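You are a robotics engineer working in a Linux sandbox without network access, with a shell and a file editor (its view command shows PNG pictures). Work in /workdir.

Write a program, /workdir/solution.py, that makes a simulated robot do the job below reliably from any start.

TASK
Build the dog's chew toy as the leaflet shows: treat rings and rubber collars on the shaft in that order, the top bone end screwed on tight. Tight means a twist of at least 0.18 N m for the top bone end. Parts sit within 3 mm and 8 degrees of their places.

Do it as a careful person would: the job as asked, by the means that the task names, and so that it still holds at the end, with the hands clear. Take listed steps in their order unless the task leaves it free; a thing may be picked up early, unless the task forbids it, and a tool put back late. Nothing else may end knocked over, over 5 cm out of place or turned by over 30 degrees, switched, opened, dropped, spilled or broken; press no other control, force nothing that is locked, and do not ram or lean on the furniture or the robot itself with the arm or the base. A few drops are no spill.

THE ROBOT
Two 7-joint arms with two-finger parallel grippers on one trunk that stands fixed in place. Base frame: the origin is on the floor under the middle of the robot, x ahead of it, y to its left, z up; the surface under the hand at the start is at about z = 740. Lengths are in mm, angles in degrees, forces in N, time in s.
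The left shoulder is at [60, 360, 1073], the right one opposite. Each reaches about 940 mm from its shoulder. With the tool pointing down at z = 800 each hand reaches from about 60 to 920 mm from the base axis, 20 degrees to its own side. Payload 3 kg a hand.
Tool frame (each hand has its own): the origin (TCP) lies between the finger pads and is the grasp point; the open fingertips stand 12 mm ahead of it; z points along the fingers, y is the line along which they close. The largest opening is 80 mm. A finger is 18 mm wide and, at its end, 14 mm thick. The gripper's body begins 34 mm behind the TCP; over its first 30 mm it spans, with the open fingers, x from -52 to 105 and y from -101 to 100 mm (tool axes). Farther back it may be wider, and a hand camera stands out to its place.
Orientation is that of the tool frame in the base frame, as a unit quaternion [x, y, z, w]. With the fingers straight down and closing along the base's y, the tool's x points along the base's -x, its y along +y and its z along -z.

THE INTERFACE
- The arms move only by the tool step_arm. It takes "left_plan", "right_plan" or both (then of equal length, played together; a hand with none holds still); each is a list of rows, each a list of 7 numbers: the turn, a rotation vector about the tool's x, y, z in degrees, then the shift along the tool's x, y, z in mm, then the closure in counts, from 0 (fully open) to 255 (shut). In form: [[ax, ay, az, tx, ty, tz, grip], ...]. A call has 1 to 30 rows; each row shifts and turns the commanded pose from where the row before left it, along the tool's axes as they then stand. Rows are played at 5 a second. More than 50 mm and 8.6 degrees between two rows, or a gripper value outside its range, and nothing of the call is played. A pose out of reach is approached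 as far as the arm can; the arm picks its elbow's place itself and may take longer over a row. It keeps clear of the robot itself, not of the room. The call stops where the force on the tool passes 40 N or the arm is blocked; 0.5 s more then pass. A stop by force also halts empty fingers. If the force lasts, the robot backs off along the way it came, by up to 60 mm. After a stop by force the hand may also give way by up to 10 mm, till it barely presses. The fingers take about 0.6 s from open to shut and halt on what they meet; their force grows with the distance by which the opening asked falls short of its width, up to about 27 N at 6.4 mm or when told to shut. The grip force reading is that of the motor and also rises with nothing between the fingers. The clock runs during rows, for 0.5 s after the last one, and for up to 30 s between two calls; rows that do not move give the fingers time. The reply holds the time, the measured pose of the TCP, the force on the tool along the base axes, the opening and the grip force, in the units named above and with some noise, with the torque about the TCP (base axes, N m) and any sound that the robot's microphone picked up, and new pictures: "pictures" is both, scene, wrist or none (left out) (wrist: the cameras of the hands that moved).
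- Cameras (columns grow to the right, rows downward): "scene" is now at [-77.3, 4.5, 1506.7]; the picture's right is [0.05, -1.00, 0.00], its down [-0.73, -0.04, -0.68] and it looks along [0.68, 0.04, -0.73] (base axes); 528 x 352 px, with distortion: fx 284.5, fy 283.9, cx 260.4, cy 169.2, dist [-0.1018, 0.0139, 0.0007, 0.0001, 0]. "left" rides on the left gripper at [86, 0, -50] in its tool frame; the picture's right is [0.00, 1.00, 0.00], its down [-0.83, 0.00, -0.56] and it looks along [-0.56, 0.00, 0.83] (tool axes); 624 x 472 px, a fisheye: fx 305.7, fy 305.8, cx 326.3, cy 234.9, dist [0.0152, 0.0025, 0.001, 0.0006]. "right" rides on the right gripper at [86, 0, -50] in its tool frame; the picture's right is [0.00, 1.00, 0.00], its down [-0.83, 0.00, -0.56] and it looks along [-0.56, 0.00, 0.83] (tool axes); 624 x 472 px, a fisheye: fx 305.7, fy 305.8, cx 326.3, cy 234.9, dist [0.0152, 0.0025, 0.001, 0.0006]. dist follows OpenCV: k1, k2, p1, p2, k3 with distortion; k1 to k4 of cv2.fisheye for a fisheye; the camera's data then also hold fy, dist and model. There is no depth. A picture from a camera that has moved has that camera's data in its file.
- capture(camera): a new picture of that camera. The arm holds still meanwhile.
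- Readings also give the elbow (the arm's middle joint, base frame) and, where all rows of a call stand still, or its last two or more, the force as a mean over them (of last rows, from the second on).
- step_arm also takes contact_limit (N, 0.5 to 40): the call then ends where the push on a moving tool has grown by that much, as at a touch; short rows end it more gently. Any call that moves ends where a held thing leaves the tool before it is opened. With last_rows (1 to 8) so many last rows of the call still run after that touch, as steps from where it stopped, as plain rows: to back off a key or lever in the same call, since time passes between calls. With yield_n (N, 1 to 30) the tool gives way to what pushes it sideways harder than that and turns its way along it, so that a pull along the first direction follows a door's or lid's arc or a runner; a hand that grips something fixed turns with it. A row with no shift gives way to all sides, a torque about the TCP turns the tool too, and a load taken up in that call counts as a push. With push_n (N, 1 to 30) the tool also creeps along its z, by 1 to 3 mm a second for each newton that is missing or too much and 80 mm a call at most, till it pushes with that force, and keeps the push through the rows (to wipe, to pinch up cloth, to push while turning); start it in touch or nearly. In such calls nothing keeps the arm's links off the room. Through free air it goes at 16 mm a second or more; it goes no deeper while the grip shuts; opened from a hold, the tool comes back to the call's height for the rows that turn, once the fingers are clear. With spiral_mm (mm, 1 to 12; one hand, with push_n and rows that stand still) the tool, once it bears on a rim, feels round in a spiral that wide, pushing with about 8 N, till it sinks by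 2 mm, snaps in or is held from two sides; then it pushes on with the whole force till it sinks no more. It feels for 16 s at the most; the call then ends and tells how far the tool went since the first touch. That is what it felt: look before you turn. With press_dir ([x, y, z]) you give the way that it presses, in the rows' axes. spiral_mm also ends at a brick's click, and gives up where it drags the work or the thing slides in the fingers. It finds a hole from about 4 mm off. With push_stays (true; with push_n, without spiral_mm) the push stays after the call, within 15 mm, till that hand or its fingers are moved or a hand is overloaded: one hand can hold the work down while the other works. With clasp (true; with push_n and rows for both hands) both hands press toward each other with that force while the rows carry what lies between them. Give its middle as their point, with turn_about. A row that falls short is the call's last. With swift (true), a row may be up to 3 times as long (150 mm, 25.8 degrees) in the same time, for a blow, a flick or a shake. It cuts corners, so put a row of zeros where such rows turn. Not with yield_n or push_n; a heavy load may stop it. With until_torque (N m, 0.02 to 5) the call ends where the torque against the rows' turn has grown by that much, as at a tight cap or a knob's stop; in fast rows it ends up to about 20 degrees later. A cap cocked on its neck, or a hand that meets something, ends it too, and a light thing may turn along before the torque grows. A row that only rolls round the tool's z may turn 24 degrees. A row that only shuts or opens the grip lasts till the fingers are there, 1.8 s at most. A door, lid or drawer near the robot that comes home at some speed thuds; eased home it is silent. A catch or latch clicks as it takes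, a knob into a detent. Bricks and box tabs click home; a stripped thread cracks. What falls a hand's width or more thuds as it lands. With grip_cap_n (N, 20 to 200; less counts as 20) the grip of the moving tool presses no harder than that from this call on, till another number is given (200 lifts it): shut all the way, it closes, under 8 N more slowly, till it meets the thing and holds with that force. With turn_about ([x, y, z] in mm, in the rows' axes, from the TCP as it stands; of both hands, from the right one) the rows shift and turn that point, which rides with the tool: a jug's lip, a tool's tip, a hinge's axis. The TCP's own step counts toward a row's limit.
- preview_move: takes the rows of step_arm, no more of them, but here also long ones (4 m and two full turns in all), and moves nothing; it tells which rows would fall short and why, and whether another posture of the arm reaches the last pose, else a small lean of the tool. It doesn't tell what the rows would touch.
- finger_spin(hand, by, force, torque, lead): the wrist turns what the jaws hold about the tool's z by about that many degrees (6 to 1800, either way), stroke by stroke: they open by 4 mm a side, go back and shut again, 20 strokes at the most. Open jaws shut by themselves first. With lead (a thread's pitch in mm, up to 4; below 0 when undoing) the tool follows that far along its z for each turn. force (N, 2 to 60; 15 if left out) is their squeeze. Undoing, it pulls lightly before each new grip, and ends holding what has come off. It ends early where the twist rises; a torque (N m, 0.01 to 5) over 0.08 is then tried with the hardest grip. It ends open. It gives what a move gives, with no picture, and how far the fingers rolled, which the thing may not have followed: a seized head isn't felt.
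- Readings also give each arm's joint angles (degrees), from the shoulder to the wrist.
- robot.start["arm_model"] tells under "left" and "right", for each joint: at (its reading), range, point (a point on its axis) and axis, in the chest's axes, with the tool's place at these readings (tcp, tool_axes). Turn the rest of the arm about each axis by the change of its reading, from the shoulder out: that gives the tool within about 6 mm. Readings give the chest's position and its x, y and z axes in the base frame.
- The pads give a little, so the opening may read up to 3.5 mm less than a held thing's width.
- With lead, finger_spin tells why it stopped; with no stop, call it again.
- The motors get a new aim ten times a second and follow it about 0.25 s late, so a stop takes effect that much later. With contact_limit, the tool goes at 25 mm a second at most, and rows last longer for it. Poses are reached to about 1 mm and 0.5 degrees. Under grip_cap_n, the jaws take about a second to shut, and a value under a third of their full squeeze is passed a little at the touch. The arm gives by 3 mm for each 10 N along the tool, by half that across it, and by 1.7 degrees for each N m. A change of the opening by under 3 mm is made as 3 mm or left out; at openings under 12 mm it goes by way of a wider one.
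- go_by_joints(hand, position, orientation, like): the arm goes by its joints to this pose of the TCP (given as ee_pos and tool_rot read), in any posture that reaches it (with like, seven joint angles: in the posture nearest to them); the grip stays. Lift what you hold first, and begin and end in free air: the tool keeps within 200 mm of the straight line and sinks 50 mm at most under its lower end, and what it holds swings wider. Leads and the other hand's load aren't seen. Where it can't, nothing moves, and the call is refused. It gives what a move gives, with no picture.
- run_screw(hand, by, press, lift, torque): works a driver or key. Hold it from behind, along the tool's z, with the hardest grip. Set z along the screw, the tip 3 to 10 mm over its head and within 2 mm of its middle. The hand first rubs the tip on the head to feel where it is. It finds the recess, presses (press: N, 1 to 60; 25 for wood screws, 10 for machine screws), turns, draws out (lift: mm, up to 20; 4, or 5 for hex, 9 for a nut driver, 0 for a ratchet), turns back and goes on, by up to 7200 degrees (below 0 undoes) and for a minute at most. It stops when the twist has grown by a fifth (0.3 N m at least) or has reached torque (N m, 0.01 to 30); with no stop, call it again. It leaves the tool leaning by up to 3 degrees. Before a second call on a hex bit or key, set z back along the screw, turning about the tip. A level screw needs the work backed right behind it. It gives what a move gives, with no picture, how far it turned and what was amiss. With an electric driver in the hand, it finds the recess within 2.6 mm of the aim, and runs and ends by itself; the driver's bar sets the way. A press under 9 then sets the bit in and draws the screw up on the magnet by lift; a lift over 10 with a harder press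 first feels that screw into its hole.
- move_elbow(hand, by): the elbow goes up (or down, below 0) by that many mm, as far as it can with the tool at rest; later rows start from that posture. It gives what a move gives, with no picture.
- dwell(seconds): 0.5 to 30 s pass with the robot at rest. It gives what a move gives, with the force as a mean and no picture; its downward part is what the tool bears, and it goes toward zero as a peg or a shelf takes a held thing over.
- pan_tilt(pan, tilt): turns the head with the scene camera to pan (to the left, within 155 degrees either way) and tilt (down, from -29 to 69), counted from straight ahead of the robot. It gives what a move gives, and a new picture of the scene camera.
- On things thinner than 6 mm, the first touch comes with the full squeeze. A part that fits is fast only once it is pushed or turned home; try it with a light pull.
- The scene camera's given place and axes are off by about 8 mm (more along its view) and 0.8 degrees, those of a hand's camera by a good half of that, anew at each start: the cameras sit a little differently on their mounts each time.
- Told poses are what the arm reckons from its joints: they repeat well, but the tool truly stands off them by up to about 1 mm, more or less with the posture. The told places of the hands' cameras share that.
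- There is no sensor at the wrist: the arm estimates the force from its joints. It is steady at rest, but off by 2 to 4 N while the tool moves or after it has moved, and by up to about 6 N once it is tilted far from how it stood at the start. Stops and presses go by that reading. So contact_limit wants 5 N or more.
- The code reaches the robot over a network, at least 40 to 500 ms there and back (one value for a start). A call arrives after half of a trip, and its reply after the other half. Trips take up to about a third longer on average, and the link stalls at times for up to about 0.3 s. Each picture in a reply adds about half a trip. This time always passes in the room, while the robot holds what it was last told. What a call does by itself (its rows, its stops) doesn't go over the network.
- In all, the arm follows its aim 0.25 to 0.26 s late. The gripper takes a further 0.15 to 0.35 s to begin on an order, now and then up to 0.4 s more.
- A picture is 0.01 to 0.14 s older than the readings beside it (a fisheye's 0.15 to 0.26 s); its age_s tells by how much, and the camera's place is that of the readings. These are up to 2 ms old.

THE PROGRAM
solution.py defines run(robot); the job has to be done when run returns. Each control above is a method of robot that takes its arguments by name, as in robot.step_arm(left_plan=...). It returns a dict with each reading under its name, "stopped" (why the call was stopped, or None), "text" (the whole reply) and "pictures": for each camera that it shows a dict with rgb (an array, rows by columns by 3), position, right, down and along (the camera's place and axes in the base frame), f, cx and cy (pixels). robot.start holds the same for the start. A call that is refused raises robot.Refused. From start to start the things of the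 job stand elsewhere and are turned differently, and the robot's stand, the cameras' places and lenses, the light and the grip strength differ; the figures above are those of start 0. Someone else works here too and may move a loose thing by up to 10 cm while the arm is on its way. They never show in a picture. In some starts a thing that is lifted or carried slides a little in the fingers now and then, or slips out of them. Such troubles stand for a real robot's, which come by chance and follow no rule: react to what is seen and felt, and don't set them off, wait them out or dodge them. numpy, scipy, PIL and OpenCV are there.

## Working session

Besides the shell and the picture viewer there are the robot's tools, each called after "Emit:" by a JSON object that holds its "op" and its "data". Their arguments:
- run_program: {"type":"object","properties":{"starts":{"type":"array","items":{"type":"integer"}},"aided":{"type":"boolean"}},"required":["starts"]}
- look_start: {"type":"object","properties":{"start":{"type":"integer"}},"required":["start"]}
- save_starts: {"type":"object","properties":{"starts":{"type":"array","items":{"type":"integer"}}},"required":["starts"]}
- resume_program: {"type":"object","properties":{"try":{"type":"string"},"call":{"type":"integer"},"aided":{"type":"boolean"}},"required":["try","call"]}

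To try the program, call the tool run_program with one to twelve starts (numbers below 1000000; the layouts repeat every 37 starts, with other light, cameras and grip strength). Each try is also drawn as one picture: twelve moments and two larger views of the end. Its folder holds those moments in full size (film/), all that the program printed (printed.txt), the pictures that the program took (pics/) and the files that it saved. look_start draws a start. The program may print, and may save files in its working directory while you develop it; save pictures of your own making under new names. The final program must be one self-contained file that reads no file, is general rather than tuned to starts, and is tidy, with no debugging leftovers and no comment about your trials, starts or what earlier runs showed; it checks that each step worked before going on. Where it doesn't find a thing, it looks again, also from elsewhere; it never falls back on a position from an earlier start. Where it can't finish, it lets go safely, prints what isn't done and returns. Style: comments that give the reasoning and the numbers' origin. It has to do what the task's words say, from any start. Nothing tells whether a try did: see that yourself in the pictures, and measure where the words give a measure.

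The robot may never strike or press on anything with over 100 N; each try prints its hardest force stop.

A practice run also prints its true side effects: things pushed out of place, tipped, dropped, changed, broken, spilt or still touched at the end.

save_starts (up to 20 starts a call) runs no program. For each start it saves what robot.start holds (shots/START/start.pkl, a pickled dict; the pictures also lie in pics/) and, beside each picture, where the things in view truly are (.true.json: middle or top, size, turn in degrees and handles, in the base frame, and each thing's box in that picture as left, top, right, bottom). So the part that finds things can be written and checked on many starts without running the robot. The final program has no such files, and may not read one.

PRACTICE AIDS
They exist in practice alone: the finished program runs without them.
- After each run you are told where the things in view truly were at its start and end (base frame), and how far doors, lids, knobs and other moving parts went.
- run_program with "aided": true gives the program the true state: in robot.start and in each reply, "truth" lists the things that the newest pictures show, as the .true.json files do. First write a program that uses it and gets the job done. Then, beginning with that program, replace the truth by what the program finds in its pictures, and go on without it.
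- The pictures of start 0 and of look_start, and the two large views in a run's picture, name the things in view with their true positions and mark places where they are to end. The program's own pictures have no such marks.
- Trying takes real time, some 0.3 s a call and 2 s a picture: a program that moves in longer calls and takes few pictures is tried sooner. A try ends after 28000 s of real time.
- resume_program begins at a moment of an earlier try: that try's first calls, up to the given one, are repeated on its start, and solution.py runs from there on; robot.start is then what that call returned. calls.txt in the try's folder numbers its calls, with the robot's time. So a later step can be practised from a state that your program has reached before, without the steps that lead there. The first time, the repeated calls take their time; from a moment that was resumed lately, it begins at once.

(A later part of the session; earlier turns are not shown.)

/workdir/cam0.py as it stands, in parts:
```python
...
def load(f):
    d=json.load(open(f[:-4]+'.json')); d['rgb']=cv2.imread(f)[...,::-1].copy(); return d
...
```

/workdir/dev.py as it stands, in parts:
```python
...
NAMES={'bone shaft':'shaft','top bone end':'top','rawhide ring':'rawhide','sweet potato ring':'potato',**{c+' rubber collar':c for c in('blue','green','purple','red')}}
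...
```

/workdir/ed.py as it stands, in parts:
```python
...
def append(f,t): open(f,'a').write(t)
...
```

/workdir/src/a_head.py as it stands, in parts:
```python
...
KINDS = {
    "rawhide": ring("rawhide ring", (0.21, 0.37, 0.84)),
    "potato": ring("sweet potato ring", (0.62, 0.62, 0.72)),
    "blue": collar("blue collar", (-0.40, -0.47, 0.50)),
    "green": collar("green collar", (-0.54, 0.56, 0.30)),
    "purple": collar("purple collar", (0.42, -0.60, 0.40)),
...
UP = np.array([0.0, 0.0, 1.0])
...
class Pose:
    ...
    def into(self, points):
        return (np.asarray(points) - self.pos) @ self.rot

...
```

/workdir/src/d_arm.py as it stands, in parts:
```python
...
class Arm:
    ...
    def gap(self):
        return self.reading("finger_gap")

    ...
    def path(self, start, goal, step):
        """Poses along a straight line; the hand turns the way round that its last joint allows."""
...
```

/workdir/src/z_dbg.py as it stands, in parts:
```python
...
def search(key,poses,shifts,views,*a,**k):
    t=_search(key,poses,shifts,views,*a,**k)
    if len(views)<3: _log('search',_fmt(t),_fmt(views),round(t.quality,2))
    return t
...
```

View /workdir/v/a.png

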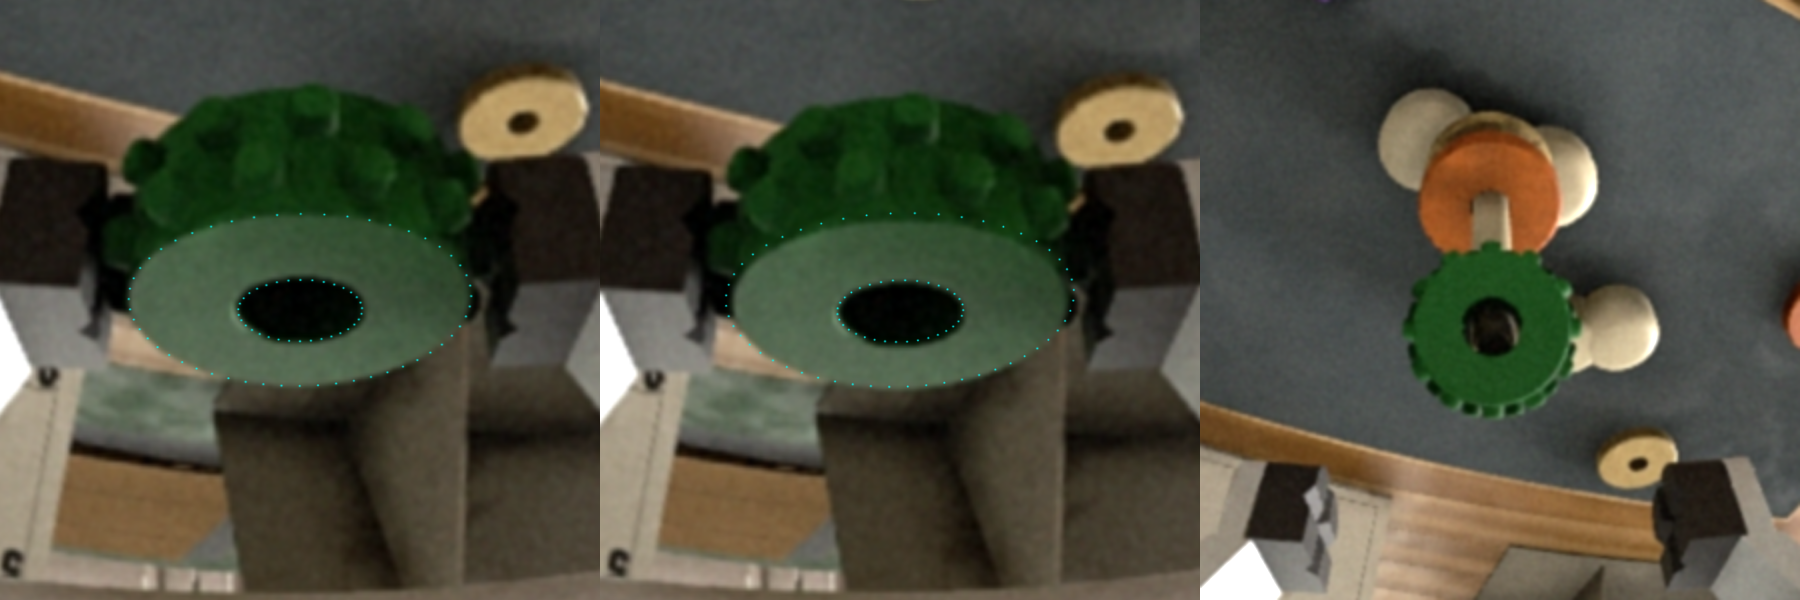

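```bash
cd /workdir; cat > t9.py <<'EOF'
from t7 import *
rows=[]
for run in sorted(glob.glob('runs/021*')+glob.glob('runs/024*')+glob.glob('runs/03*')):
    if not os.path.exists(run+'/log.txt'): continue
    L=open(run+'/log.txt').read().split('\n')
    for i,l in enumerate(L):
        m=re.search(r'confirm_hold (\w+) v(\d+)',l)
        if not m: continue
        S=[re.search(r'search (\w+)@\[(.*?)\] y(\S+) t(\S+) \[v\d+\] (\S+)',x) for x in L[i+1:i+3]]
        if not all(S): continue
        d=pickle.load(open(f'{run}/v{int(m.group(2)):03d}.pkl','rb')); key=S[0].group(1); tool=Pose(*d['tool'])
        T=[t for t in d['truth'] or [] if NAMES.get(t['name'])==key]
        if not T or tool.tilt>3: continue
        h=KINDS[key].solids[-1][3]; P=[np.array(s.group(2).split(),float)+h/2*UP for s in S]
        t=min(T,key=lambda t:np.linalg.norm(P[0]-t['centre']))
        sh=[re.search(r'shaft@.* err\[(.*?)\]',x) for x in L[i+3:i+9]]; sh=[np.array(x.group(1).split(),float)@tool.rot for x in sh if x]
        g=[re.search(r'gap(\S+) gf(\S+)',x) for x in L[i::-1][:40]]; g=[x for x in g if x]
        rows.append((run[5:],int(m.group(2)),key,*[(p-t['centre'])@tool.rot for p in P],[float(s.group(5)) for s in S],[float(s.group(4)) for s in S],min(t['tilt'],180-t['tilt']),sh[0] if sh else None,d['gap'],tool.into(t['centre'])))
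for name,keys in(('ring',('rawhide','potato')),('collar',('blue','green','purple','red')),('top',('top',))):
    R=[r for r in rows if r[2] in keys and r[7]<4]; print(name,len(R))
    for k,n in((3,'slid'),(4,'swung')):
        E=np.array([r[k] for r in R]); D=np.array([r[k]-r[8] for r in R if r[8] is not None])
        print('  ',n,'err',E.mean(0),E.std(0),'rel shaft',D.mean(0),D.std(0),'x pct',np.percentile(D[:,0],[0,5,50,95,100]),'q',np.percentile([r[5][k-3] for r in R],[0,5,50]))
for r in rows:
    if r[5][1]>r[5][0]+0.05 or r[7]>=4: print(r[:3],r[3],r[4],r[5],r[6],'true',r[7],r[10],'gap',r[9])
EOF
sed -i '1a import os' t9.py; sed -i '2{h;d};3{G}' t9.py; python3 t9.py | cut -c1-210
```

```text
ring 98
   slid err [-0.08  0.15 -0.33] [0.94 0.71 0.57] rel shaft [-0.11  0.17 -0.34] [0.73 0.46 0.57] x pct [-1.36 -1.03 -0.17  0.73  5.  ] q [0.48 0.75 0.85]
   swung err [ 0.1   0.16 -0.46] [0.97 0.72 0.76] rel shaft [ 0.06  0.18 -0.46] [0.75 0.47 0.76] x pct [-4.08 -0.81  0.02  1.11  2.69] q [0.55 0.78 0.86]
collar 112
   slid err [-1.19  0.17  0.19] [1.38 0.7  0.73] rel shaft [-1.18  0.08  0.18] [1.38 0.46 0.73] x pct [-5.07 -4.67 -0.89  0.35  1.08] q [0.53 0.64 0.79]
   swung err [-2.66  0.17  0.99] [1.49 0.73 1.28] rel shaft [-2.65  0.08  0.99] [1.46 0.47 1.28] x pct [-5.22 -4.91 -2.69 -0.65  5.67] q [0.45 0.68 0.84]
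top 91
   slid err [-0.2   0.03  0.08] [0.93 0.64 0.97] rel shaft [-0.41  0.25  0.12] [0.52 0.49 0.6 ] x pct [-1.25 -1.22 -0.48  0.35  0.4 ] q [0.27 0.46 0.87]
   swung err [ 0.66  0.1  -0.01] [6.65 0.83 3.87] rel shaft [-0.07  0.32 -0.12] [1.73 0.6  1.28] x pct [-1.25 -1.2  -0.49  0.48  7.67] q [0.28 0.32 0.86]
('021_start17', 35, 'blue') [ 0.84 -0.4  -1.7 ] [-1.76 -0.38 -0.2 ] [0.83, 0.89] [0.8, 1.0] true 1 [-1.56  0.73  8.2 ] gap 39.9
('021_start17', 39, 'potato') [ 1.37 -0.45 -1.8 ] [ 2.   -0.49 -2.3 ] [0.74, 0.81] [0.4, 0.6] true 0 [-0.21  0.77  9.6 ] gap 48.3
('021_start20', 93, 'rawhide') [ 6.5  -2.38 -0.9 ] [ 4.19 -2.36  0.3 ] [0.74, 0.83] [0.2, 1.0] true 0 [-7.36  1.52  9.3 ] gap 48.4
('021_start21', 60, 'blue') [-1.24 -1.11 -0.3 ] [-1.91 -2.06 -5.9 ] [0.7, 0.76] [0.7, 22.9] true 0 [0.55 0.88 5.8 ] gap 40.6
('021_start21', 96, 'rawhide') [-1.14 -0.36  0.4 ] [-3.86 -0.38  2.41] [0.48, 0.55] [0.7, 3.2] true 0 [0.71 0.15 9.  ] gap 49.3
('021_start21', 102, 'red') [-0.54 -0.28 -0.  ] [-3.07 -0.26  1.09] [0.62, 0.7] [0.7, 0.6] true 0 [-0.32 -0.02  6.2 ] gap 40.2
('024_start23', 15, 'blue') [-0.34 -0.11  0.6 ] [-3.59 -0.27  2.41] [0.84, 0.94] [1.1, 0.4] true 0 [-0.05  0.54  5.8 ] gap 39.8
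('024_start23', 41, 'purple') [-0.32 -0.84  0.8 ] [-3.28 -0.69  2.41] [0.77, 0.92] [1.1, 0.2] true 0 [-0.17  0.89  6.1 ] gap 40.3
('024_start23', 50, 'red') [ 0.63  0.06 -0.7 ] [-4.25  0.18  1.69] [0.74, 0.9] [1.4, 0.4] true 0 [-1.39  0.38  5.3 ] gap 40.1
('024_start24', 21, 'green') [ 0.42  0.58 -0.5 ] [-3.79  0.73  1.39] [0.71, 0.8] [0.9, 0.9] true 0 [-0.61  0.23  6.  ] gap 40.3
('024_start24', 30, 'purple') [-0.19  0.05  0.  ] [-2.91 -0.09  1.4 ] [0.69, 0.8] [1.2, 0.3] true 0 [-0.29  0.49  5.6 ] gap 40.6
('024_start24', 59, 'top') [0.42 0.55 6.5 ] [18.73 -2.59  1.01] [0.27, 0.38] [1.4, 29.4] true 2 [0.06 0.07 4.8 ] gap 32.6
('024_start25', 13, 'blue') [-0.45  0.38  0.3 ] [-3.3   0.36  1.89] [0.67, 0.87] [1.2, 2.9] true 2 [-0.46 -0.29  6.8 ] gap 40.2
('024_start25', 21, 'green') [-0.29  1.17  0.6 ] [-4.09  0.83  2.68] [0.69, 0.86] [1.2, 0.8] true 0 [-0.05 -0.86  6.1 ] gap 40.2
('024_start25', 29, 'purple') [-0.92  0.85  0.3 ] [-3.89  0.58  1.91] [0.77, 0.93] [0.8, 0.9] true 1 [-0.64 -0.53  6.1 ] gap 40.2
('024_start25', 38, 'rawhide') [-0.8   0.46  0.5 ] [-0.48  0.46  0.3 ] [0.82, 0.89] [0.5, 0.3] true 0 [ 1.06 -0.32  8.4 ] gap 48.2
('024_start25', 44, 'red') [-0.3   0.85 -0.09] [-3.3   0.63  1.51] [0.75, 0.9] [0.8, 0.7] true 0 [-0.21 -0.64  6.  ] gap 40.5
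('024_start26', 21, 'green') [-1.94 -0.34 -0.09] [-3.51 -0.47  0.73] [0.69, 0.75] [0.4, 1.1] true 0 [1.98 0.38 6.19] gap 40.6
('024_start26', 25, 'potato') [-0.75  0.29  0.1 ] [ 0.1   0.39 -0.6 ] [0.78, 0.86] [0.4, 0.8] true 0 [ 1.09 -0.2   8.5 ] gap 47.8
('024_start27', 31, 'green') [-0.77  0.22  0.51] [-2.61  0.17  1.42] [0.8, 0.88] [1.0, 0.6] true 0 [0.01 0.08 5.7 ] gap 39.7
('024_start27', 47, 'red') [-1.02 -0.04  0.  ] [-2.77 -0.05  0.8 ] [0.79, 0.89] [0.9, 0.3] true 0 [0.39 0.09 6.1 ] gap 39.9
('024_start29', 15, 'blue') [-1.82 -0.12  0.1 ] [-4.1  -0.04  1.11] [0.76, 0.83] [0.7, 1.6] true 0 [0.77 0.3  6.5 ] gap 40.6
('024_start29', 23, 'green') [-1.02  0.78 -0.6 ] [-4.75  0.88  1.3 ] [0.73, 0.86] [1.2, 2.6] true 1 [ 1.09 -0.66  6.4 ] gap 40.0
('024_start29', 37, 'green') [-0.42 -0.28 -0.5 ] [-1.91 -0.35  0.2 ] [0.56, 0.63] [1.0, 1.9] true 0 [-0.58  0.61  6.7 ] gap 40.3
('024_start30', 13, 'blue') [ 0.67  0.02 -0.8 ] [-2.19  0.07  0.61] [0.74, 0.8] [0.4, 1.7] true 1 [-1.22  0.24  7.71] gap 40.6
('024_start32', 28, 'blue') [-2.25  0.13  0.1 ] [-4.02  0.12  0.91] [0.81, 0.87] [0.4, 1.1] true 1 [1.55 0.26 5.5 ] gap 40.6
('024_start34', 33, 'rawhide') [-0.37  0.41 -1.7 ] [ 0.26  0.55 -2.1 ] [0.78, 0.87] [0.8, 0.6] true 1 [ 1.49 -0.33  9.09] gap 48.8
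('030_start106', 20, 'blue') [-1.28 -0.46 -0.01] [-3.53 -0.64  1.08] [0.79, 0.86] [0.7, 0.6] true 0 [0.36 0.29 6.9 ] gap 40.5
('030_start116', 37, 'red') [-0.32  0.32  0.3 ] [-3.13  0.23  1.69] [0.8, 0.86] [0.5, 1.0] true 0 [0.4  0.03 5.9 ] gap 40.4
('030_start119', 52, 'red') [ 0.49  0.69 -0.1 ] [-2.07  0.26  1.2 ] [0.82, 0.89] [0.6, 0.6] true 0 [-1.07 -0.26  6.9 ] gap 40.5
('030_start121', 17, 'potato') [-0.57  0.12 -0.  ] [-0.16  0.15 -0.2 ] [0.85, 0.92] [0.4, 0.7] true 0 [-0.14 -0.23  8.1 ] gap 49.2
('030_start121', 31, 'purple') [-0.83  0.24  0.6 ] [-3.38 -0.04  1.81] [0.77, 0.86] [0.6, 0.5] true 0 [0.74 0.05 5.1 ] gap 40.6
('030_start14', 31, 'green') [ 0.26  0.82 -0.4 ] [-3.56  0.64  1.51] [0.83, 0.91] [0.5, 1.2] true 0 [-1.31 -0.4   6.21] gap 40.3
('030_start144', 15, 'blue') [-0.98  0.21 -0.4 ] [-2.23  0.28  0.29] [0.65, 0.71] [0.7, 0.3] true 0 [ 1.09 -0.04  6.  ] gap 40.0
('030_start144', 31, 'purple') [-0.27  0.1  -0.4 ] [-3.8  0.1  1.5] [0.65, 0.71] [1.1, 0.8] true 1 [0.5  0.33 5.6 ] gap 40.0
('030_start177', 21, 'blue') [-0.63  0.06 -0.8 ] [-3.83  0.1   0.79] [0.74, 0.85] [0.7, 1.5] true 1 [-0.58  0.14  6.8 ] gap 40.5
('030_start177', 22, 'blue') [-3.77  0.32  1.91] [-4.09  0.35  2.01] [0.87, 0.87] [4.2, 4.4] true 4 [-1.02  0.08  5.7 ] gap 40.5
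('030_start177', 30, 'green') [-1.31 -0.1   0.49] [-4.13  0.05  1.88] [0.74, 0.8] [0.2, 1.2] true 1 [-0.18  0.16  6.  ] gap 40.5
('030_start33', 15, 'blue') [ 0.2  -0.68  0.4 ] [-1.86 -0.75  1.5 ] [0.62, 0.69] [1.5, 0.9] true 1 [0.08 0.5  5.9 ] gap 40.6
('030_start33', 57, 'red') [-1.65 -0.68  0.3 ] [-4.   -0.53  1.4 ] [0.87, 0.96] [0.6, 0.5] true 0 [0.16 0.56 6.3 ] gap 40.6
('030_start35', 23, 'green') [-1.48  1.24 -0.  ] [-3.8   1.28  1.19] [0.83, 0.91] [0.8, 0.4] true 1 [ 0.95 -1.18  5.7 ] gap 40.0
('030_start35', 31, 'purple') [-1.1   1.11  0.2 ] [-3.73  1.16  1.49] [0.83, 0.92] [1.1, 0.5] true 0 [ 1.09 -1.1   5.1 ] gap 40.3
('030_start35', 33, 'purple') [-4.83  1.    1.1 ] [-4.83  1.    1.1 ] [0.87, 0.88] [4.3, 4.4] true 4 [ 1.87 -1.03  5.3 ] gap 40.0
('030_start35', 34, 'purple') [-4.26  0.81  0.5 ] [-4.17  0.78  0.5 ] [0.88, 0.88] [5.2, 5.2] true 5 [ 1.16 -0.93  5.6 ] gap 39.8
('030_start35', 35, 'purple') [-4.7   0.77  1.23] [-4.67  0.86  1.23] [0.87, 0.87] [5.8, 5.8] true 5 [ 1.7  -0.7   4.99] gap 39.8
('030_start35', 36, 'purple') [-4.27  0.8   1.  ] [-4.27  0.8   1.  ] [0.81, 0.81] [6.8, 6.8] true 6 [ 1.23 -0.74  4.8 ] gap 39.8
('030_start36', 21, 'green') [-1.58  0.91  0.51] [-4.64  1.11  2.13] [0.77, 0.89] [0.1, 1.4] true 1 [ 0.71 -0.32  6.29] gap 40.2
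('030_start36', 32, 'purple') [-1.65  1.61 -0.19] [-3.65  1.7   0.81] [0.8, 0.89] [1.1, 0.8] true 1 [-0.19 -0.9   6.7 ] gap 39.9
```

```bash
cd /workdir; python3 - <<'EOF'
import re,glob,collections
import numpy as np
n=0; tries=collections.Counter()
for r in sorted(glob.glob('runs/019*')+glob.glob('runs/021*')+glob.glob('runs/024*')+glob.glob('runs/030*')):
    L=[l for l in open(r+'/log.txt').read().split('\n') if 'STOP' not in l]; key=None; k=0
    for i,l in enumerate(L):
        m=re.search(r' take (\w+) (\w+)@',l)
        if m: key=m.group(2); k=0
        if 'step=1.50 limit=5' in l: k+=1
        m=re.search(r'feel_to \[(.*?)\] .*step=3 limit=6',l)
        if m:
            n+=1; tries[(key in('rawhide','potato'),k)]+=1
            g=re.search(r'-> (\w+) \[(.*?)\].*gap(\S+) gf(\S+)',L[i+1])
            if g and g.group(1)=='True': print(r[5:],key,'goal',m.group(1).split()[2],'got',g.group(2).split()[2],g.group(3),g.group(4))
print(n,sorted(tries.items()))
EOF
for r in runs/030*; do echo -n "${r#runs/030_} "; grep HELPER $r/log.txt | awk 'NR==1{b=$4} {printf "%.2f/%.2f ",b-$5,$7} END{print ""}'; done; echo; grep -c JOINTS runs/030*/log.txt; cat runs/030*/log.txt | grep -o " sw-\?[0-9]*" | tr -d ' sw' | sort -n | awk '{a[NR]=$1} END{print a[1],a[int(NR*.01)],a[int(NR*.1)],a[int(NR*.5)],a[int(NR*.9)],a[int(NR*.99)],a[NR]}'
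```

```text
019_start13 green goal 857. got 881.8 41.3 10.9
019_start4 blue goal 857. got 872.2 40.9 7.8
024_start23 blue goal 857. got 885.7 40.1 5.6
024_start23 purple goal 857. got 887.6 40.1 5.7
024_start24 green goal 857. got 884.3 40.2 4.9
024_start25 green goal 857. got 883.6 40.8 6.7
024_start29 green goal 857. got 898.9 40.0 9.1
030_start106 purple goal 857. got 868.1 41.3 7.4
030_start14 green goal 857. got 889.2 40.1 5.2
030_start177 blue goal 857. got 882.6 41.3 11.3
275 [((False, 1), 125), ((False, 2), 8), ((False, 3), 1), ((False, 4), 3), ((False, 6), 1), ((True, 1), 137)]
start106 0.32/-0.09 0.31/0.02 0.35/0.02 0.42/-0.04 0.33/-0.07 0.55/0.13 0.59/0.22 0.71/0.28 0.66/0.26 0.66/0.24 0.61/0.13 0.58/0.08 0.46/0.16 0.74/0.28 0.85/0.44 1.02/0.58 
start116 0.59/0.51 0.70/0.28 0.78/0.25 0.68/0.31 0.55/0.40 0.78/0.43 0.73/0.51 0.65/0.48 0.84/0.72 0.92/0.66 0.86/0.58 0.83/0.68 0.63/0.49 0.69/0.64 1.12/0.93 
start119 0.18/0.10 0.11/0.13 -0.03/0.08 -0.06/0.16 0.07/0.20 0.20/0.18 0.36/0.10 0.25/0.25 0.29/0.44 0.28/0.31 0.34/0.34 0.28/0.11 0.49/0.30 0.71/0.40 0.72/0.69 0.72/0.60 
start121 0.35/0.25 0.39/0.33 0.39/0.17 0.48/0.15 0.39/0.17 0.51/0.35 0.52/0.41 0.58/0.42 0.50/0.28 0.47/0.26 0.45/0.32 0.44/0.26 0.57/0.42 0.67/0.59 0.74/0.66 0.67/0.82 
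start14 
start144 0.19/0.23 0.21/0.22 0.28/0.21 0.27/0.29 0.20/0.22 0.14/0.25 0.18/0.12 0.52/0.29 0.65/0.57 0.49/0.45 0.32/0.51 0.31/0.49 0.24/0.31 0.29/0.42 0.40/0.54 0.54/0.77 
start177 0.28/0.14 0.39/0.29 0.31/0.14 0.33/0.18 0.23/0.00 0.28/0.14 0.36/0.31 0.65/0.46 0.53/0.45 0.48/0.38 0.57/0.45 0.44/0.48 0.48/0.48 0.73/0.62 0.79/0.65 1.08/0.95 
start33 0.28/0.10 0.36/0.16 0.23/0.07 0.10/0.05 0.04/-0.12 -0.02/0.05 0.16/0.25 0.32/0.43 0.33/0.37 0.31/0.38 0.24/0.30 0.16/0.16 0.31/0.27 0.47/0.43 0.65/0.57 0.84/0.75 
start35 0.22/0.17 0.16/0.21 0.12/0.27 0.22/0.15 0.29/0.02 0.22/-0.07 0.33/0.08 0.35/0.13 0.39/0.37 0.41/0.34 0.42/0.40 0.34/0.37 0.28/0.35 0.59/0.57 0.66/0.78 0.67/0.77 
start36 0.21/0.03 0.29/0.12 0.44/0.21 0.45/0.23 0.33/0.18 0.35/0.23 0.42/0.25 0.40/0.36 0.55/0.33 0.59/0.40 0.60/0.47 0.67/0.50 0.66/0.50 0.52/0.35 0.66/0.47 0.66/0.46 

runs/030_start106/log.txt:1
runs/030_start116/log.txt:0
runs/030_start119/log.txt:0
runs/030_start121/log.txt:0
runs/030_start14/log.txt:16
runs/030_start144/log.txt:1
runs/030_start177/log.txt:0
runs/030_start33/log.txt:2
runs/030_start35/log.txt:1
runs/030_start36/log.txt:2
-52 -50 -29 -12 4 17 37
```

```bash
cd /workdir; ls; wc -l src/*; cat build.sh; cat src/a_head.py
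```

```text
__pycache__
a_.py
build.sh
cam0.py
col.py
dev.py
drops.py
e1.py
e2.py
e3.py
e4.py
ed.py
ev.sh
ev2.py
exp_fall.py
exp_mess.py
exp_prev.py
exp_top.py
hold.py
lib0.py
look.py
mont.py
old
pics
runs
shots
show.sh
solution.py
src
start0
t1.py
t2.py
t3.py
t4.py
t5.py
t6.py
t7.py
t8.py
t9.py
tab.py
tab2.py
tri.py
v
  188 src/a_head.py
  207 src/b_vision.py
  269 src/c_find.py
  243 src/d_arm.py
  169 src/e_plan.py
  594 src/f_job.py
   96 src/z_dbg.py
 1766 total
#!/bin/sh
cd /workdir
if [ "$1" = final ]; then cat src/[a-y]_*.py > solution.py; else cat src/[a-z]_*.py > solution.py; fi
python3 -m py_compile solution.py && wc -l solution.py
"""Builds the dog's chew toy.

Lengths are in mm and angles in degrees, in the robot's base frame unless a name says otherwise.
"""
from dataclasses import dataclass
from functools import cache
from itertools import chain, islice, product

import cv2
import numpy as np
from scipy.optimize import least_squares
from scipy.spatial.transform import Rotation

# ---------------------------------------------------------------- the kit

TABLE = 740.0                       # given with the robot
BOARD = TABLE + 12.0                # top of the parts board
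BOARD_SIZE = np.array([320.0, 640.0])
ORDER = ("rawhide", "blue", "potato", "green", "potato", "purple", "rawhide", "red")

# Shapes, measured in close-ups. Each is a union of upright cylinders with rounded edges:
# (x of the axis, radius, bottom, top, rounding), with the origin in the middle of the underside.
RING = ((0, 25.0, 0, 9, 1.2),)
COLLAR = ((0, 21.0, 0, 15, 4.0),)   # round its nubs
BONE = ((-26, 20.0, 0, 26, 6.8), (26, 20.0, 0, 26, 6.8), (0, 17.0, 0, 26, 4.0))
SHAFT = BONE + ((0, 6.0, 20, 122, 0.3), (0, 5.0, 118, 134, 0.8))
TIP = 134.0                         # height of the shaft's threaded tip
SEAT = 122.0                        # and of the shoulder on which the top bone end comes home


@dataclass(frozen=True)
class Kind:
    name: str
    colour: tuple                   # log(R/G), log(G/B), log(brightness), less the board's
    solids: tuple
    circles: tuple                  # radii of the sharp edges on its faces
    width: float                    # between the fingers
    squeeze: float = 0.0            # opening asked for to hold it


def ring(name, colour):
    return Kind(name, colour, RING, (6.35,), 50.0)


def collar(name, colour):
    # A full squeeze turns the rubber's hole into an oval that binds on the shaft.
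    return Kind(name, colour, COLLAR, (6.4, 17.7), 42.0, 39.0)


CREAM = (0.13, 0.19, 0.93)
KINDS = {
    "rawhide": ring("rawhide ring", (0.21, 0.37, 0.84)),
    "potato": ring("sweet potato ring", (0.62, 0.62, 0.72)),
    "blue": collar("blue collar", (-0.40, -0.47, 0.50)),
    "green": collar("green collar", (-0.54, 0.56, 0.30)),
    "purple": collar("purple collar", (0.42, -0.60, 0.40)),
    "red": collar("red collar", (1.08, 0.12, 0.58)),
    "top": Kind("top bone end", CREAM, BONE, (), 34.0),
    "shaft": Kind("bone shaft", CREAM, SHAFT, (), 10.0),
    "stem": Kind("shaft's stem", CREAM, SHAFT[3:], (), 10.0),
}
# The height of each part's seat on the shaft, and last that of the top's.
SEATS = np.cumsum([BONE[0][3], *(KINDS[key].solids[0][3] for key in ORDER)])
STACK = tuple((0, radius, z, z + height, rounding)
              for key, z in zip(ORDER, SEATS) for _, radius, _, height, rounding in KINDS[key].solids)
KINDS["toy"] = Kind("chew toy", CREAM, BONE + STACK, (), 50.0)

# ---------------------------------------------------------------- geometry

UP = np.array([0.0, 0.0, 1.0])


def turn(degrees):
    """Rotation matrix of a rotation vector."""
    return Rotation.from_rotvec(degrees, degrees=True).as_matrix()


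def turn_of(rot):
    return Rotation.from_matrix(rot).as_rotvec(degrees=True)


def wrap(angle, period=360.0):
    return (angle + period / 2) % period - period / 2


def unit(v):
    return v / np.linalg.norm(v, axis=-1, keepdims=True)


def circle(count):
    a = np.linspace(0, 2 * np.pi, count, endpoint=False)
    return np.stack([np.cos(a), np.sin(a), 0 * a], axis=1)


def grid(xs=(0,), ys=(0,), zs=(0,)):
    return np.stack(np.meshgrid(xs, ys, zs, indexing="ij"), axis=-1).reshape(-1, 3).astype(float)


@dataclass(frozen=True, eq=False)
class Pose:
    pos: np.ndarray
    rot: np.ndarray

    def __matmul__(self, other):
        return Pose(self.out(other.pos), self.rot @ other.rot)

    def inverse(self):
        return Pose(-self.pos @ self.rot, self.rot.T)

    def out(self, points):
        """From this frame into its parent."""
        return np.asarray(points) @ self.rot.T + self.pos

    def into(self, points):
        return (np.asarray(points) - self.pos) @ self.rot

    def shifted(self, by):
        return Pose(self.pos + by, self.rot)

    def at_height(self, z):
        return self.shifted((z - self.pos[2]) * UP)

    def turned(self, degrees, about):
        """Turned by a rotation vector about a point, both in the parent frame."""
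        return Pose(about + turn(degrees) @ (self.pos - about), turn(degrees) @ self.rot)

    @property
    def yaw(self):
        """Taken from the y axis, which stays level when a tool leans."""
        return np.degrees(np.arctan2(-self.rot[0, 1], self.rot[1, 1]))

    @property
    def tilt(self):
        return np.degrees(np.arccos(min(1.0, abs(self.rot[2, 2]))))


def upright(pos, yaw=0.0):
    return Pose(np.array(pos, float), turn(yaw * UP))


def tool_pose(pos, yaw, lean=0.0):
    """Fingers down, the camera looking along yaw; a lean swings the fingertips that way."""
    return Pose(np.array(pos, float), turn(yaw * UP) @ turn([0, 180 - lean, 0]))


def distance_to(solids, points):
    """Signed distance of points from a shape, both in the shape's frame."""
    x, radius, low, high, rounding = np.array(solids, float).T
    p = points[..., None, :]
    side = np.hypot(p[..., 0] - x, p[..., 1]) - radius + rounding
    end = abs(p[..., 2] - (low + high) / 2) - (high - low) / 2 + rounding
    outside = np.hypot(np.maximum(side, 0), np.maximum(end, 0))
    return (outside + np.minimum(np.maximum(side, end), 0) - rounding).min(axis=-1)


@dataclass(eq=False)
class Thing:
    key: str
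    pose: Pose
    flat: bool = True               # lies flat on the board or the table
    quality: float = 0.0            # the share of its outline that the last fit found on edges

    @property
    def kind(self):
        return KINDS[self.key]

    @property
    def height(self):
        return self.kind.solids[-1][3]

    def rim(self, *heights):
        """Points round its sides at these heights."""
        return self.pose.out(np.concatenate([radius * circle(16) + [x, 0, z]
                                             for x, radius, *_ in self.kind.solids[:3] for z in heights]))


def hand_boxes(gap):
    """The hand as boxes (low corner, high corner) in the tool frame, measured in pictures."""
    boxes = [((-18, -101, -45), (18, 101, -34)),        # palm
             ((-26, -101, -95), (26, 101, -45)),
             ((-52, -17, -80), (-26, 17, -45)),         # plug
             ((26, -8, -105), (80, 8, -66)),            # the camera's stalk
             ((74, -14, -82), (108, 14, -48))]          # camera
    for side in (1, -1):
        for inner, outer, back, front in ((0, 14, -10, 12), (6, 26, -34, -10)):   # fingertip, knuckle
            y = sorted(side * (gap / 2 + d) for d in (inner, outer))
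            boxes.append(((-9, y[0], back), (9, y[1], front)))
    return np.array(boxes, float)
```

```bash
cd /workdir; cat src/b_vision.py
```

```text
# ---------------------------------------------------------------- pictures

class Mount:
    """Where a wrist camera sits: told place in the tool frame, and the error found in it."""

    def __init__(self, place):
        self.place = place
        self.shift = np.zeros(3)    # mm, tool frame
        self.twist = np.zeros(3)    # degrees, tool frame
        self.white = None           # the board's tone in this camera


class View:
    """A wrist camera's picture."""

    def __init__(self, picture, tool, gap, mount):
        self.rgb = cv2.GaussianBlur(np.asarray(picture["rgb"], np.float32), (0, 0), 0.7)
        self.axes = np.array([picture["right"], picture["down"], picture["along"]]).T
        self.focal = np.array([picture["f"], picture["fy"]])
        self.centre = np.array([picture["cx"], picture["cy"]])
        self.dist = picture["dist"]
        self.tool, self.gap, self.mount = tool, gap, mount

    @property
    def eye(self):
        return Pose(self.tool.out(self.mount.place + self.mount.shift),
                    turn(self.tool.rot @ self.mount.twist) @ self.axes)

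    def pixels(self, points):
        q = self.eye.into(points)
        off = np.hypot(q[..., 0], q[..., 1]) + 1e-9
        angle = np.arctan2(off, q[..., 2])
        angle = angle * np.polyval([*self.dist[::-1], 1], angle ** 2)
        return self.centre + self.focal * q[..., :2] * (angle / off)[..., None]

    def colours(self, points):
        px = self.pixels(points).astype(np.float32)
        rows = px.reshape(len(px), -1, 2)
        return cv2.remap(self.rgb, rows, None, cv2.INTER_LINEAR).reshape(*px.shape[:-1], 3)

    def shows(self, points):
        """Which points lie within the picture's bright circle and are not behind the hand."""
        px = self.pixels(points)
        size = np.array(self.rgb.shape[1::-1])
        seen = ((px > 3) & (px < size - 4)).all(-1) & (np.linalg.norm(px - self.centre, axis=-1) < 305)
        eye = self.mount.place + self.mount.shift
        ray = self.tool.into(points) - eye
        ray[ray == 0] = 1e-9
        boxes = hand_boxes(self.gap)
        for low, high in (boxes[0], *boxes[5:]):
            a, b = (low - 2 - eye) / ray, (high + 2 - eye) / ray
            enters, leaves = np.minimum(a, b).max(-1), np.maximum(a, b).min(-1)
            seen &= (enters > leaves) | (enters > 1) | (leaves < 0)
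        return seen


# ---------------------------------------------------------------- fitting shapes to edges

def outline(kind, eye):
    """Points of a shape that show as edges from this eye, and the direction across each edge."""
    points, normals = [], []

    def add_rim(x, radius, z, rounding, end):
        out = circle(int(24 + 1.6 * radius))
        core = (radius - rounding) * out + [x, 0, z - end * rounding]
        sideways, upward = ((eye - core) * out).sum(1), (eye - core)[:, 2]
        graze = np.arccos(np.minimum(rounding / np.hypot(sideways, upward), 1))
        for way in (1, -1):
            # The line of sight grazes the rounding where its normal has this elevation.
            rise = np.arctan2(upward, sideways) + way * graze
            normal = np.cos(rise)[:, None] * out + np.sin(rise)[:, None] * UP
            keep = (np.cos(rise) > 0) & (end * np.sin(rise) >= 0)
            points.append((core + rounding * normal)[keep])
            normals.append(normal[keep])

    for radius in kind.circles:     # on the face that is turned to the eye
        add_rim(0, radius, kind.solids[0][3] * (eye[2] > 0), 0, 0)
    for x, radius, low, high, rounding in kind.solids if kind.solids is not COLLAR else ():
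        add_rim(x, radius, high, rounding, 1)
        add_rim(x, radius, low, rounding, -1)
        heights = np.arange(low + rounding + 1, high - rounding, 2.5)[:, None]
        span = np.hypot(eye[0] - x, eye[1])
        for way in (1, -1) if span > radius else ():
            a = np.arctan2(eye[1], eye[0] - x) + way * np.arccos(radius / span)
            normal = np.array([np.cos(a), np.sin(a), 0])
            points.append(radius * normal + [x, 0, 0] + heights * UP)
            normals.append(normal + 0 * heights)
    return np.concatenate(points), np.concatenate(normals)


STEPS = np.geomspace(1.5, 220, 26)[:, None]       # along a line of sight


def in_sight(points, view, others):
    """Which points none of the other things hides."""
    line = points[:, None] + unit(view.eye.pos - points)[:, None] * STEPS
    seen = np.ones(len(points), bool)
    for other in others if len(points) else ():
        if np.linalg.norm(other.pose.pos - points[0]) < 250:
            seen &= distance_to(other.kind.solids, other.pose.into(line)).min(axis=1) > -0.2
    return seen


def visible_outline(thing, view, others=()):
    """The outline in the base frame, without what is hidden or lies on the thing's own colour."""
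    eye = thing.pose.into(view.eye.pos)
    points, normals = outline(thing.kind, eye)
    if not thing.kind.circles:
        line = (points + 0.8 * normals)[:, None] + unit(eye - points)[:, None] * np.r_[STEPS, -STEPS]
        outer = distance_to(thing.kind.solids, line).min(axis=1) > 0
        points, normals = points[outer], normals[outer]
    points, normals = thing.pose.out(points), normals @ thing.pose.rot.T
    keep = view.shows(points)
    keep[keep] = in_sight(points[keep], view, [o for o in others if o is not thing])
    return points[keep], normals[keep]


class Edges:
    """The picture's contrast along short lines across a thing's outline."""
    STEP = 0.5      # px

    def __init__(self, thing, view, reach, others=()):
        self.points, self.normals = visible_outline(thing, view, others)
        self.scale = view.focal[0] / np.linalg.norm(self.points - view.eye.pos, axis=1)   # px per mm
        count = int(reach / self.STEP)
        self.offsets = np.arange(-count, count + 1) * self.STEP
        self.contrast = np.zeros((len(self.points), len(self.offsets)))
        if len(self.points):
            along = np.arange(-count - 1, count + 2)[:, None] * self.STEP
            line = self.points[:, None] + along * (self.normals / self.scale[:, None])[:, None]
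            tangent = unit(np.cross(self.normals, self.points - view.eye.pos)) / self.scale[:, None]
            rgb = sum(view.colours(line + k * tangent[:, None]) for k in (-1, 0, 1)) / 3
            self.contrast = np.linalg.norm(rgb[:, 2:] - rgb[:, :-2], axis=-1)

    def strongest(self):
        """Offset in px of the best edge on each line, near ones preferred, and a weight for it."""
        c = self.contrast
        peaks = (c[:, 1:-1] >= c[:, :-2]) & (c[:, 1:-1] >= c[:, 2:])
        near = np.exp(-0.5 * (self.offsets[1:-1] / (0.6 * self.offsets[-1])) ** 2)
        k = np.argmax(peaks * c[:, 1:-1] * near, axis=1) + 1
        rows = np.arange(len(c))
        before, peak, after = c[rows, k - 1], c[rows, k], c[rows, k + 1]
        fine = 0.5 * (after - before) / np.maximum(2 * peak - before - after, 1e-3)
        weight = peaks[rows, k - 1] * peak ** 2 / (peak ** 2 + 8 ** 2)    # grain is about 3 levels
        return self.offsets[k] + np.clip(fine, -0.5, 0.5) * self.STEP, weight


def fit(things, views, slack, others=(), reaches=(6, 4, 3, 2.5, 2.5), mounts=()):
    """Moves the things, and the mounts that are listed, till the outlines lie on the edges.

    slack is how far each thing may be off: mm along and degrees about the base axes, as standard
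    deviations. reaches are the pixels that are searched for edges, round by round.
    """
    sigma = np.concatenate([np.broadcast_to(slack, (len(things), 6)).ravel(),
                            np.tile([6, 6, 6, 0.6, 0.6, 0.6], len(mounts))])
    moved = np.zeros(len(sigma))
    for reach in reaches:
        normal, right = np.diag(sigma ** -2.0), -moved / sigma ** 2
        hits = np.zeros((len(things), 2))
        for i, thing in enumerate(things):
            for view in views:
                edges = Edges(thing, view, reach, [*things, *others])
                if len(edges.points) < 8:
                    continue
                offset, weight = edges.strongest()
                hits[i] += (weight * (abs(offset) < 1.2)).sum(), len(weight)
                n = edges.normals * edges.scale[:, None]
                slope = np.zeros((len(n), len(sigma)))
                slope[:, 6 * i:6 * i + 6] = np.c_[n, np.radians(np.cross(edges.points - thing.pose.pos, n))]
                if view.mount in mounts:
                    k = 6 * (len(things) + mounts.index(view.mount))
                    swing = np.radians(np.cross(edges.points - view.eye.pos, n))
                    slope[:, k:k + 6] = -np.c_[n @ view.tool.rot, swing @ view.tool.rot]
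                weight = weight / (1 + (offset / (0.3 * reach)) ** 2)      # stray edges count little
                normal += slope.T @ (weight[:, None] * slope)
                right += slope.T @ (weight * offset)
        step = np.linalg.solve(normal, right)
        moved += step
        step = step.reshape(-1, 6)
        for thing, d in zip(things, step):
            thing.pose = Pose(thing.pose.pos + d[:3], turn(d[3:]) @ thing.pose.rot)
        for mount, d in zip(mounts, step[len(things):]):
            mount.shift, mount.twist = mount.shift + d[:3], mount.twist + d[3:]
    for thing, (on_edge, shown) in zip(things, hits):
        thing.quality = on_edge / max(shown, 1)


def search(key, poses, shifts, views, slack, others=(), favour=0.03):
    """A fit only finds edges close by. So each pose is tried roughly at all the shifts, and fits
    begin from the most promising, and from the first pose as it is: the expected one, which has
    the favour added to its quality. Returns the best thing."""
    starts = []
    for pose in poses:
        total, count = np.zeros(len(shifts)), 10
        for view in views:
            points, normals = (a[::2] for a in visible_outline(Thing(key, pose), view, others))
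            if len(points):
                moved = points + shifts[:, None]
                step = ((view.colours(moved + 1.5 * normals) - view.colours(moved - 1.5 * normals)) ** 2).sum(-1)
                total, count = total + (step / (step + 20 ** 2)).sum(1), count + len(points)
        starts.append((total.max() / count, pose.shifted(shifts[total.argmax()])))
    things = [Thing(key, pose) for _, pose in [(0, poses[0]), *sorted(starts, key=lambda s: -s[0])[:3]]]
    for thing in things:
        fit([thing], views, slack, others, (8, 6, 4, 3, 2.5, 2.5) if thing is not things[0] else (6, 4, 3, 2.5, 2.5))
    return max(things, key=lambda thing: thing.quality + favour * (thing is things[0]))
```

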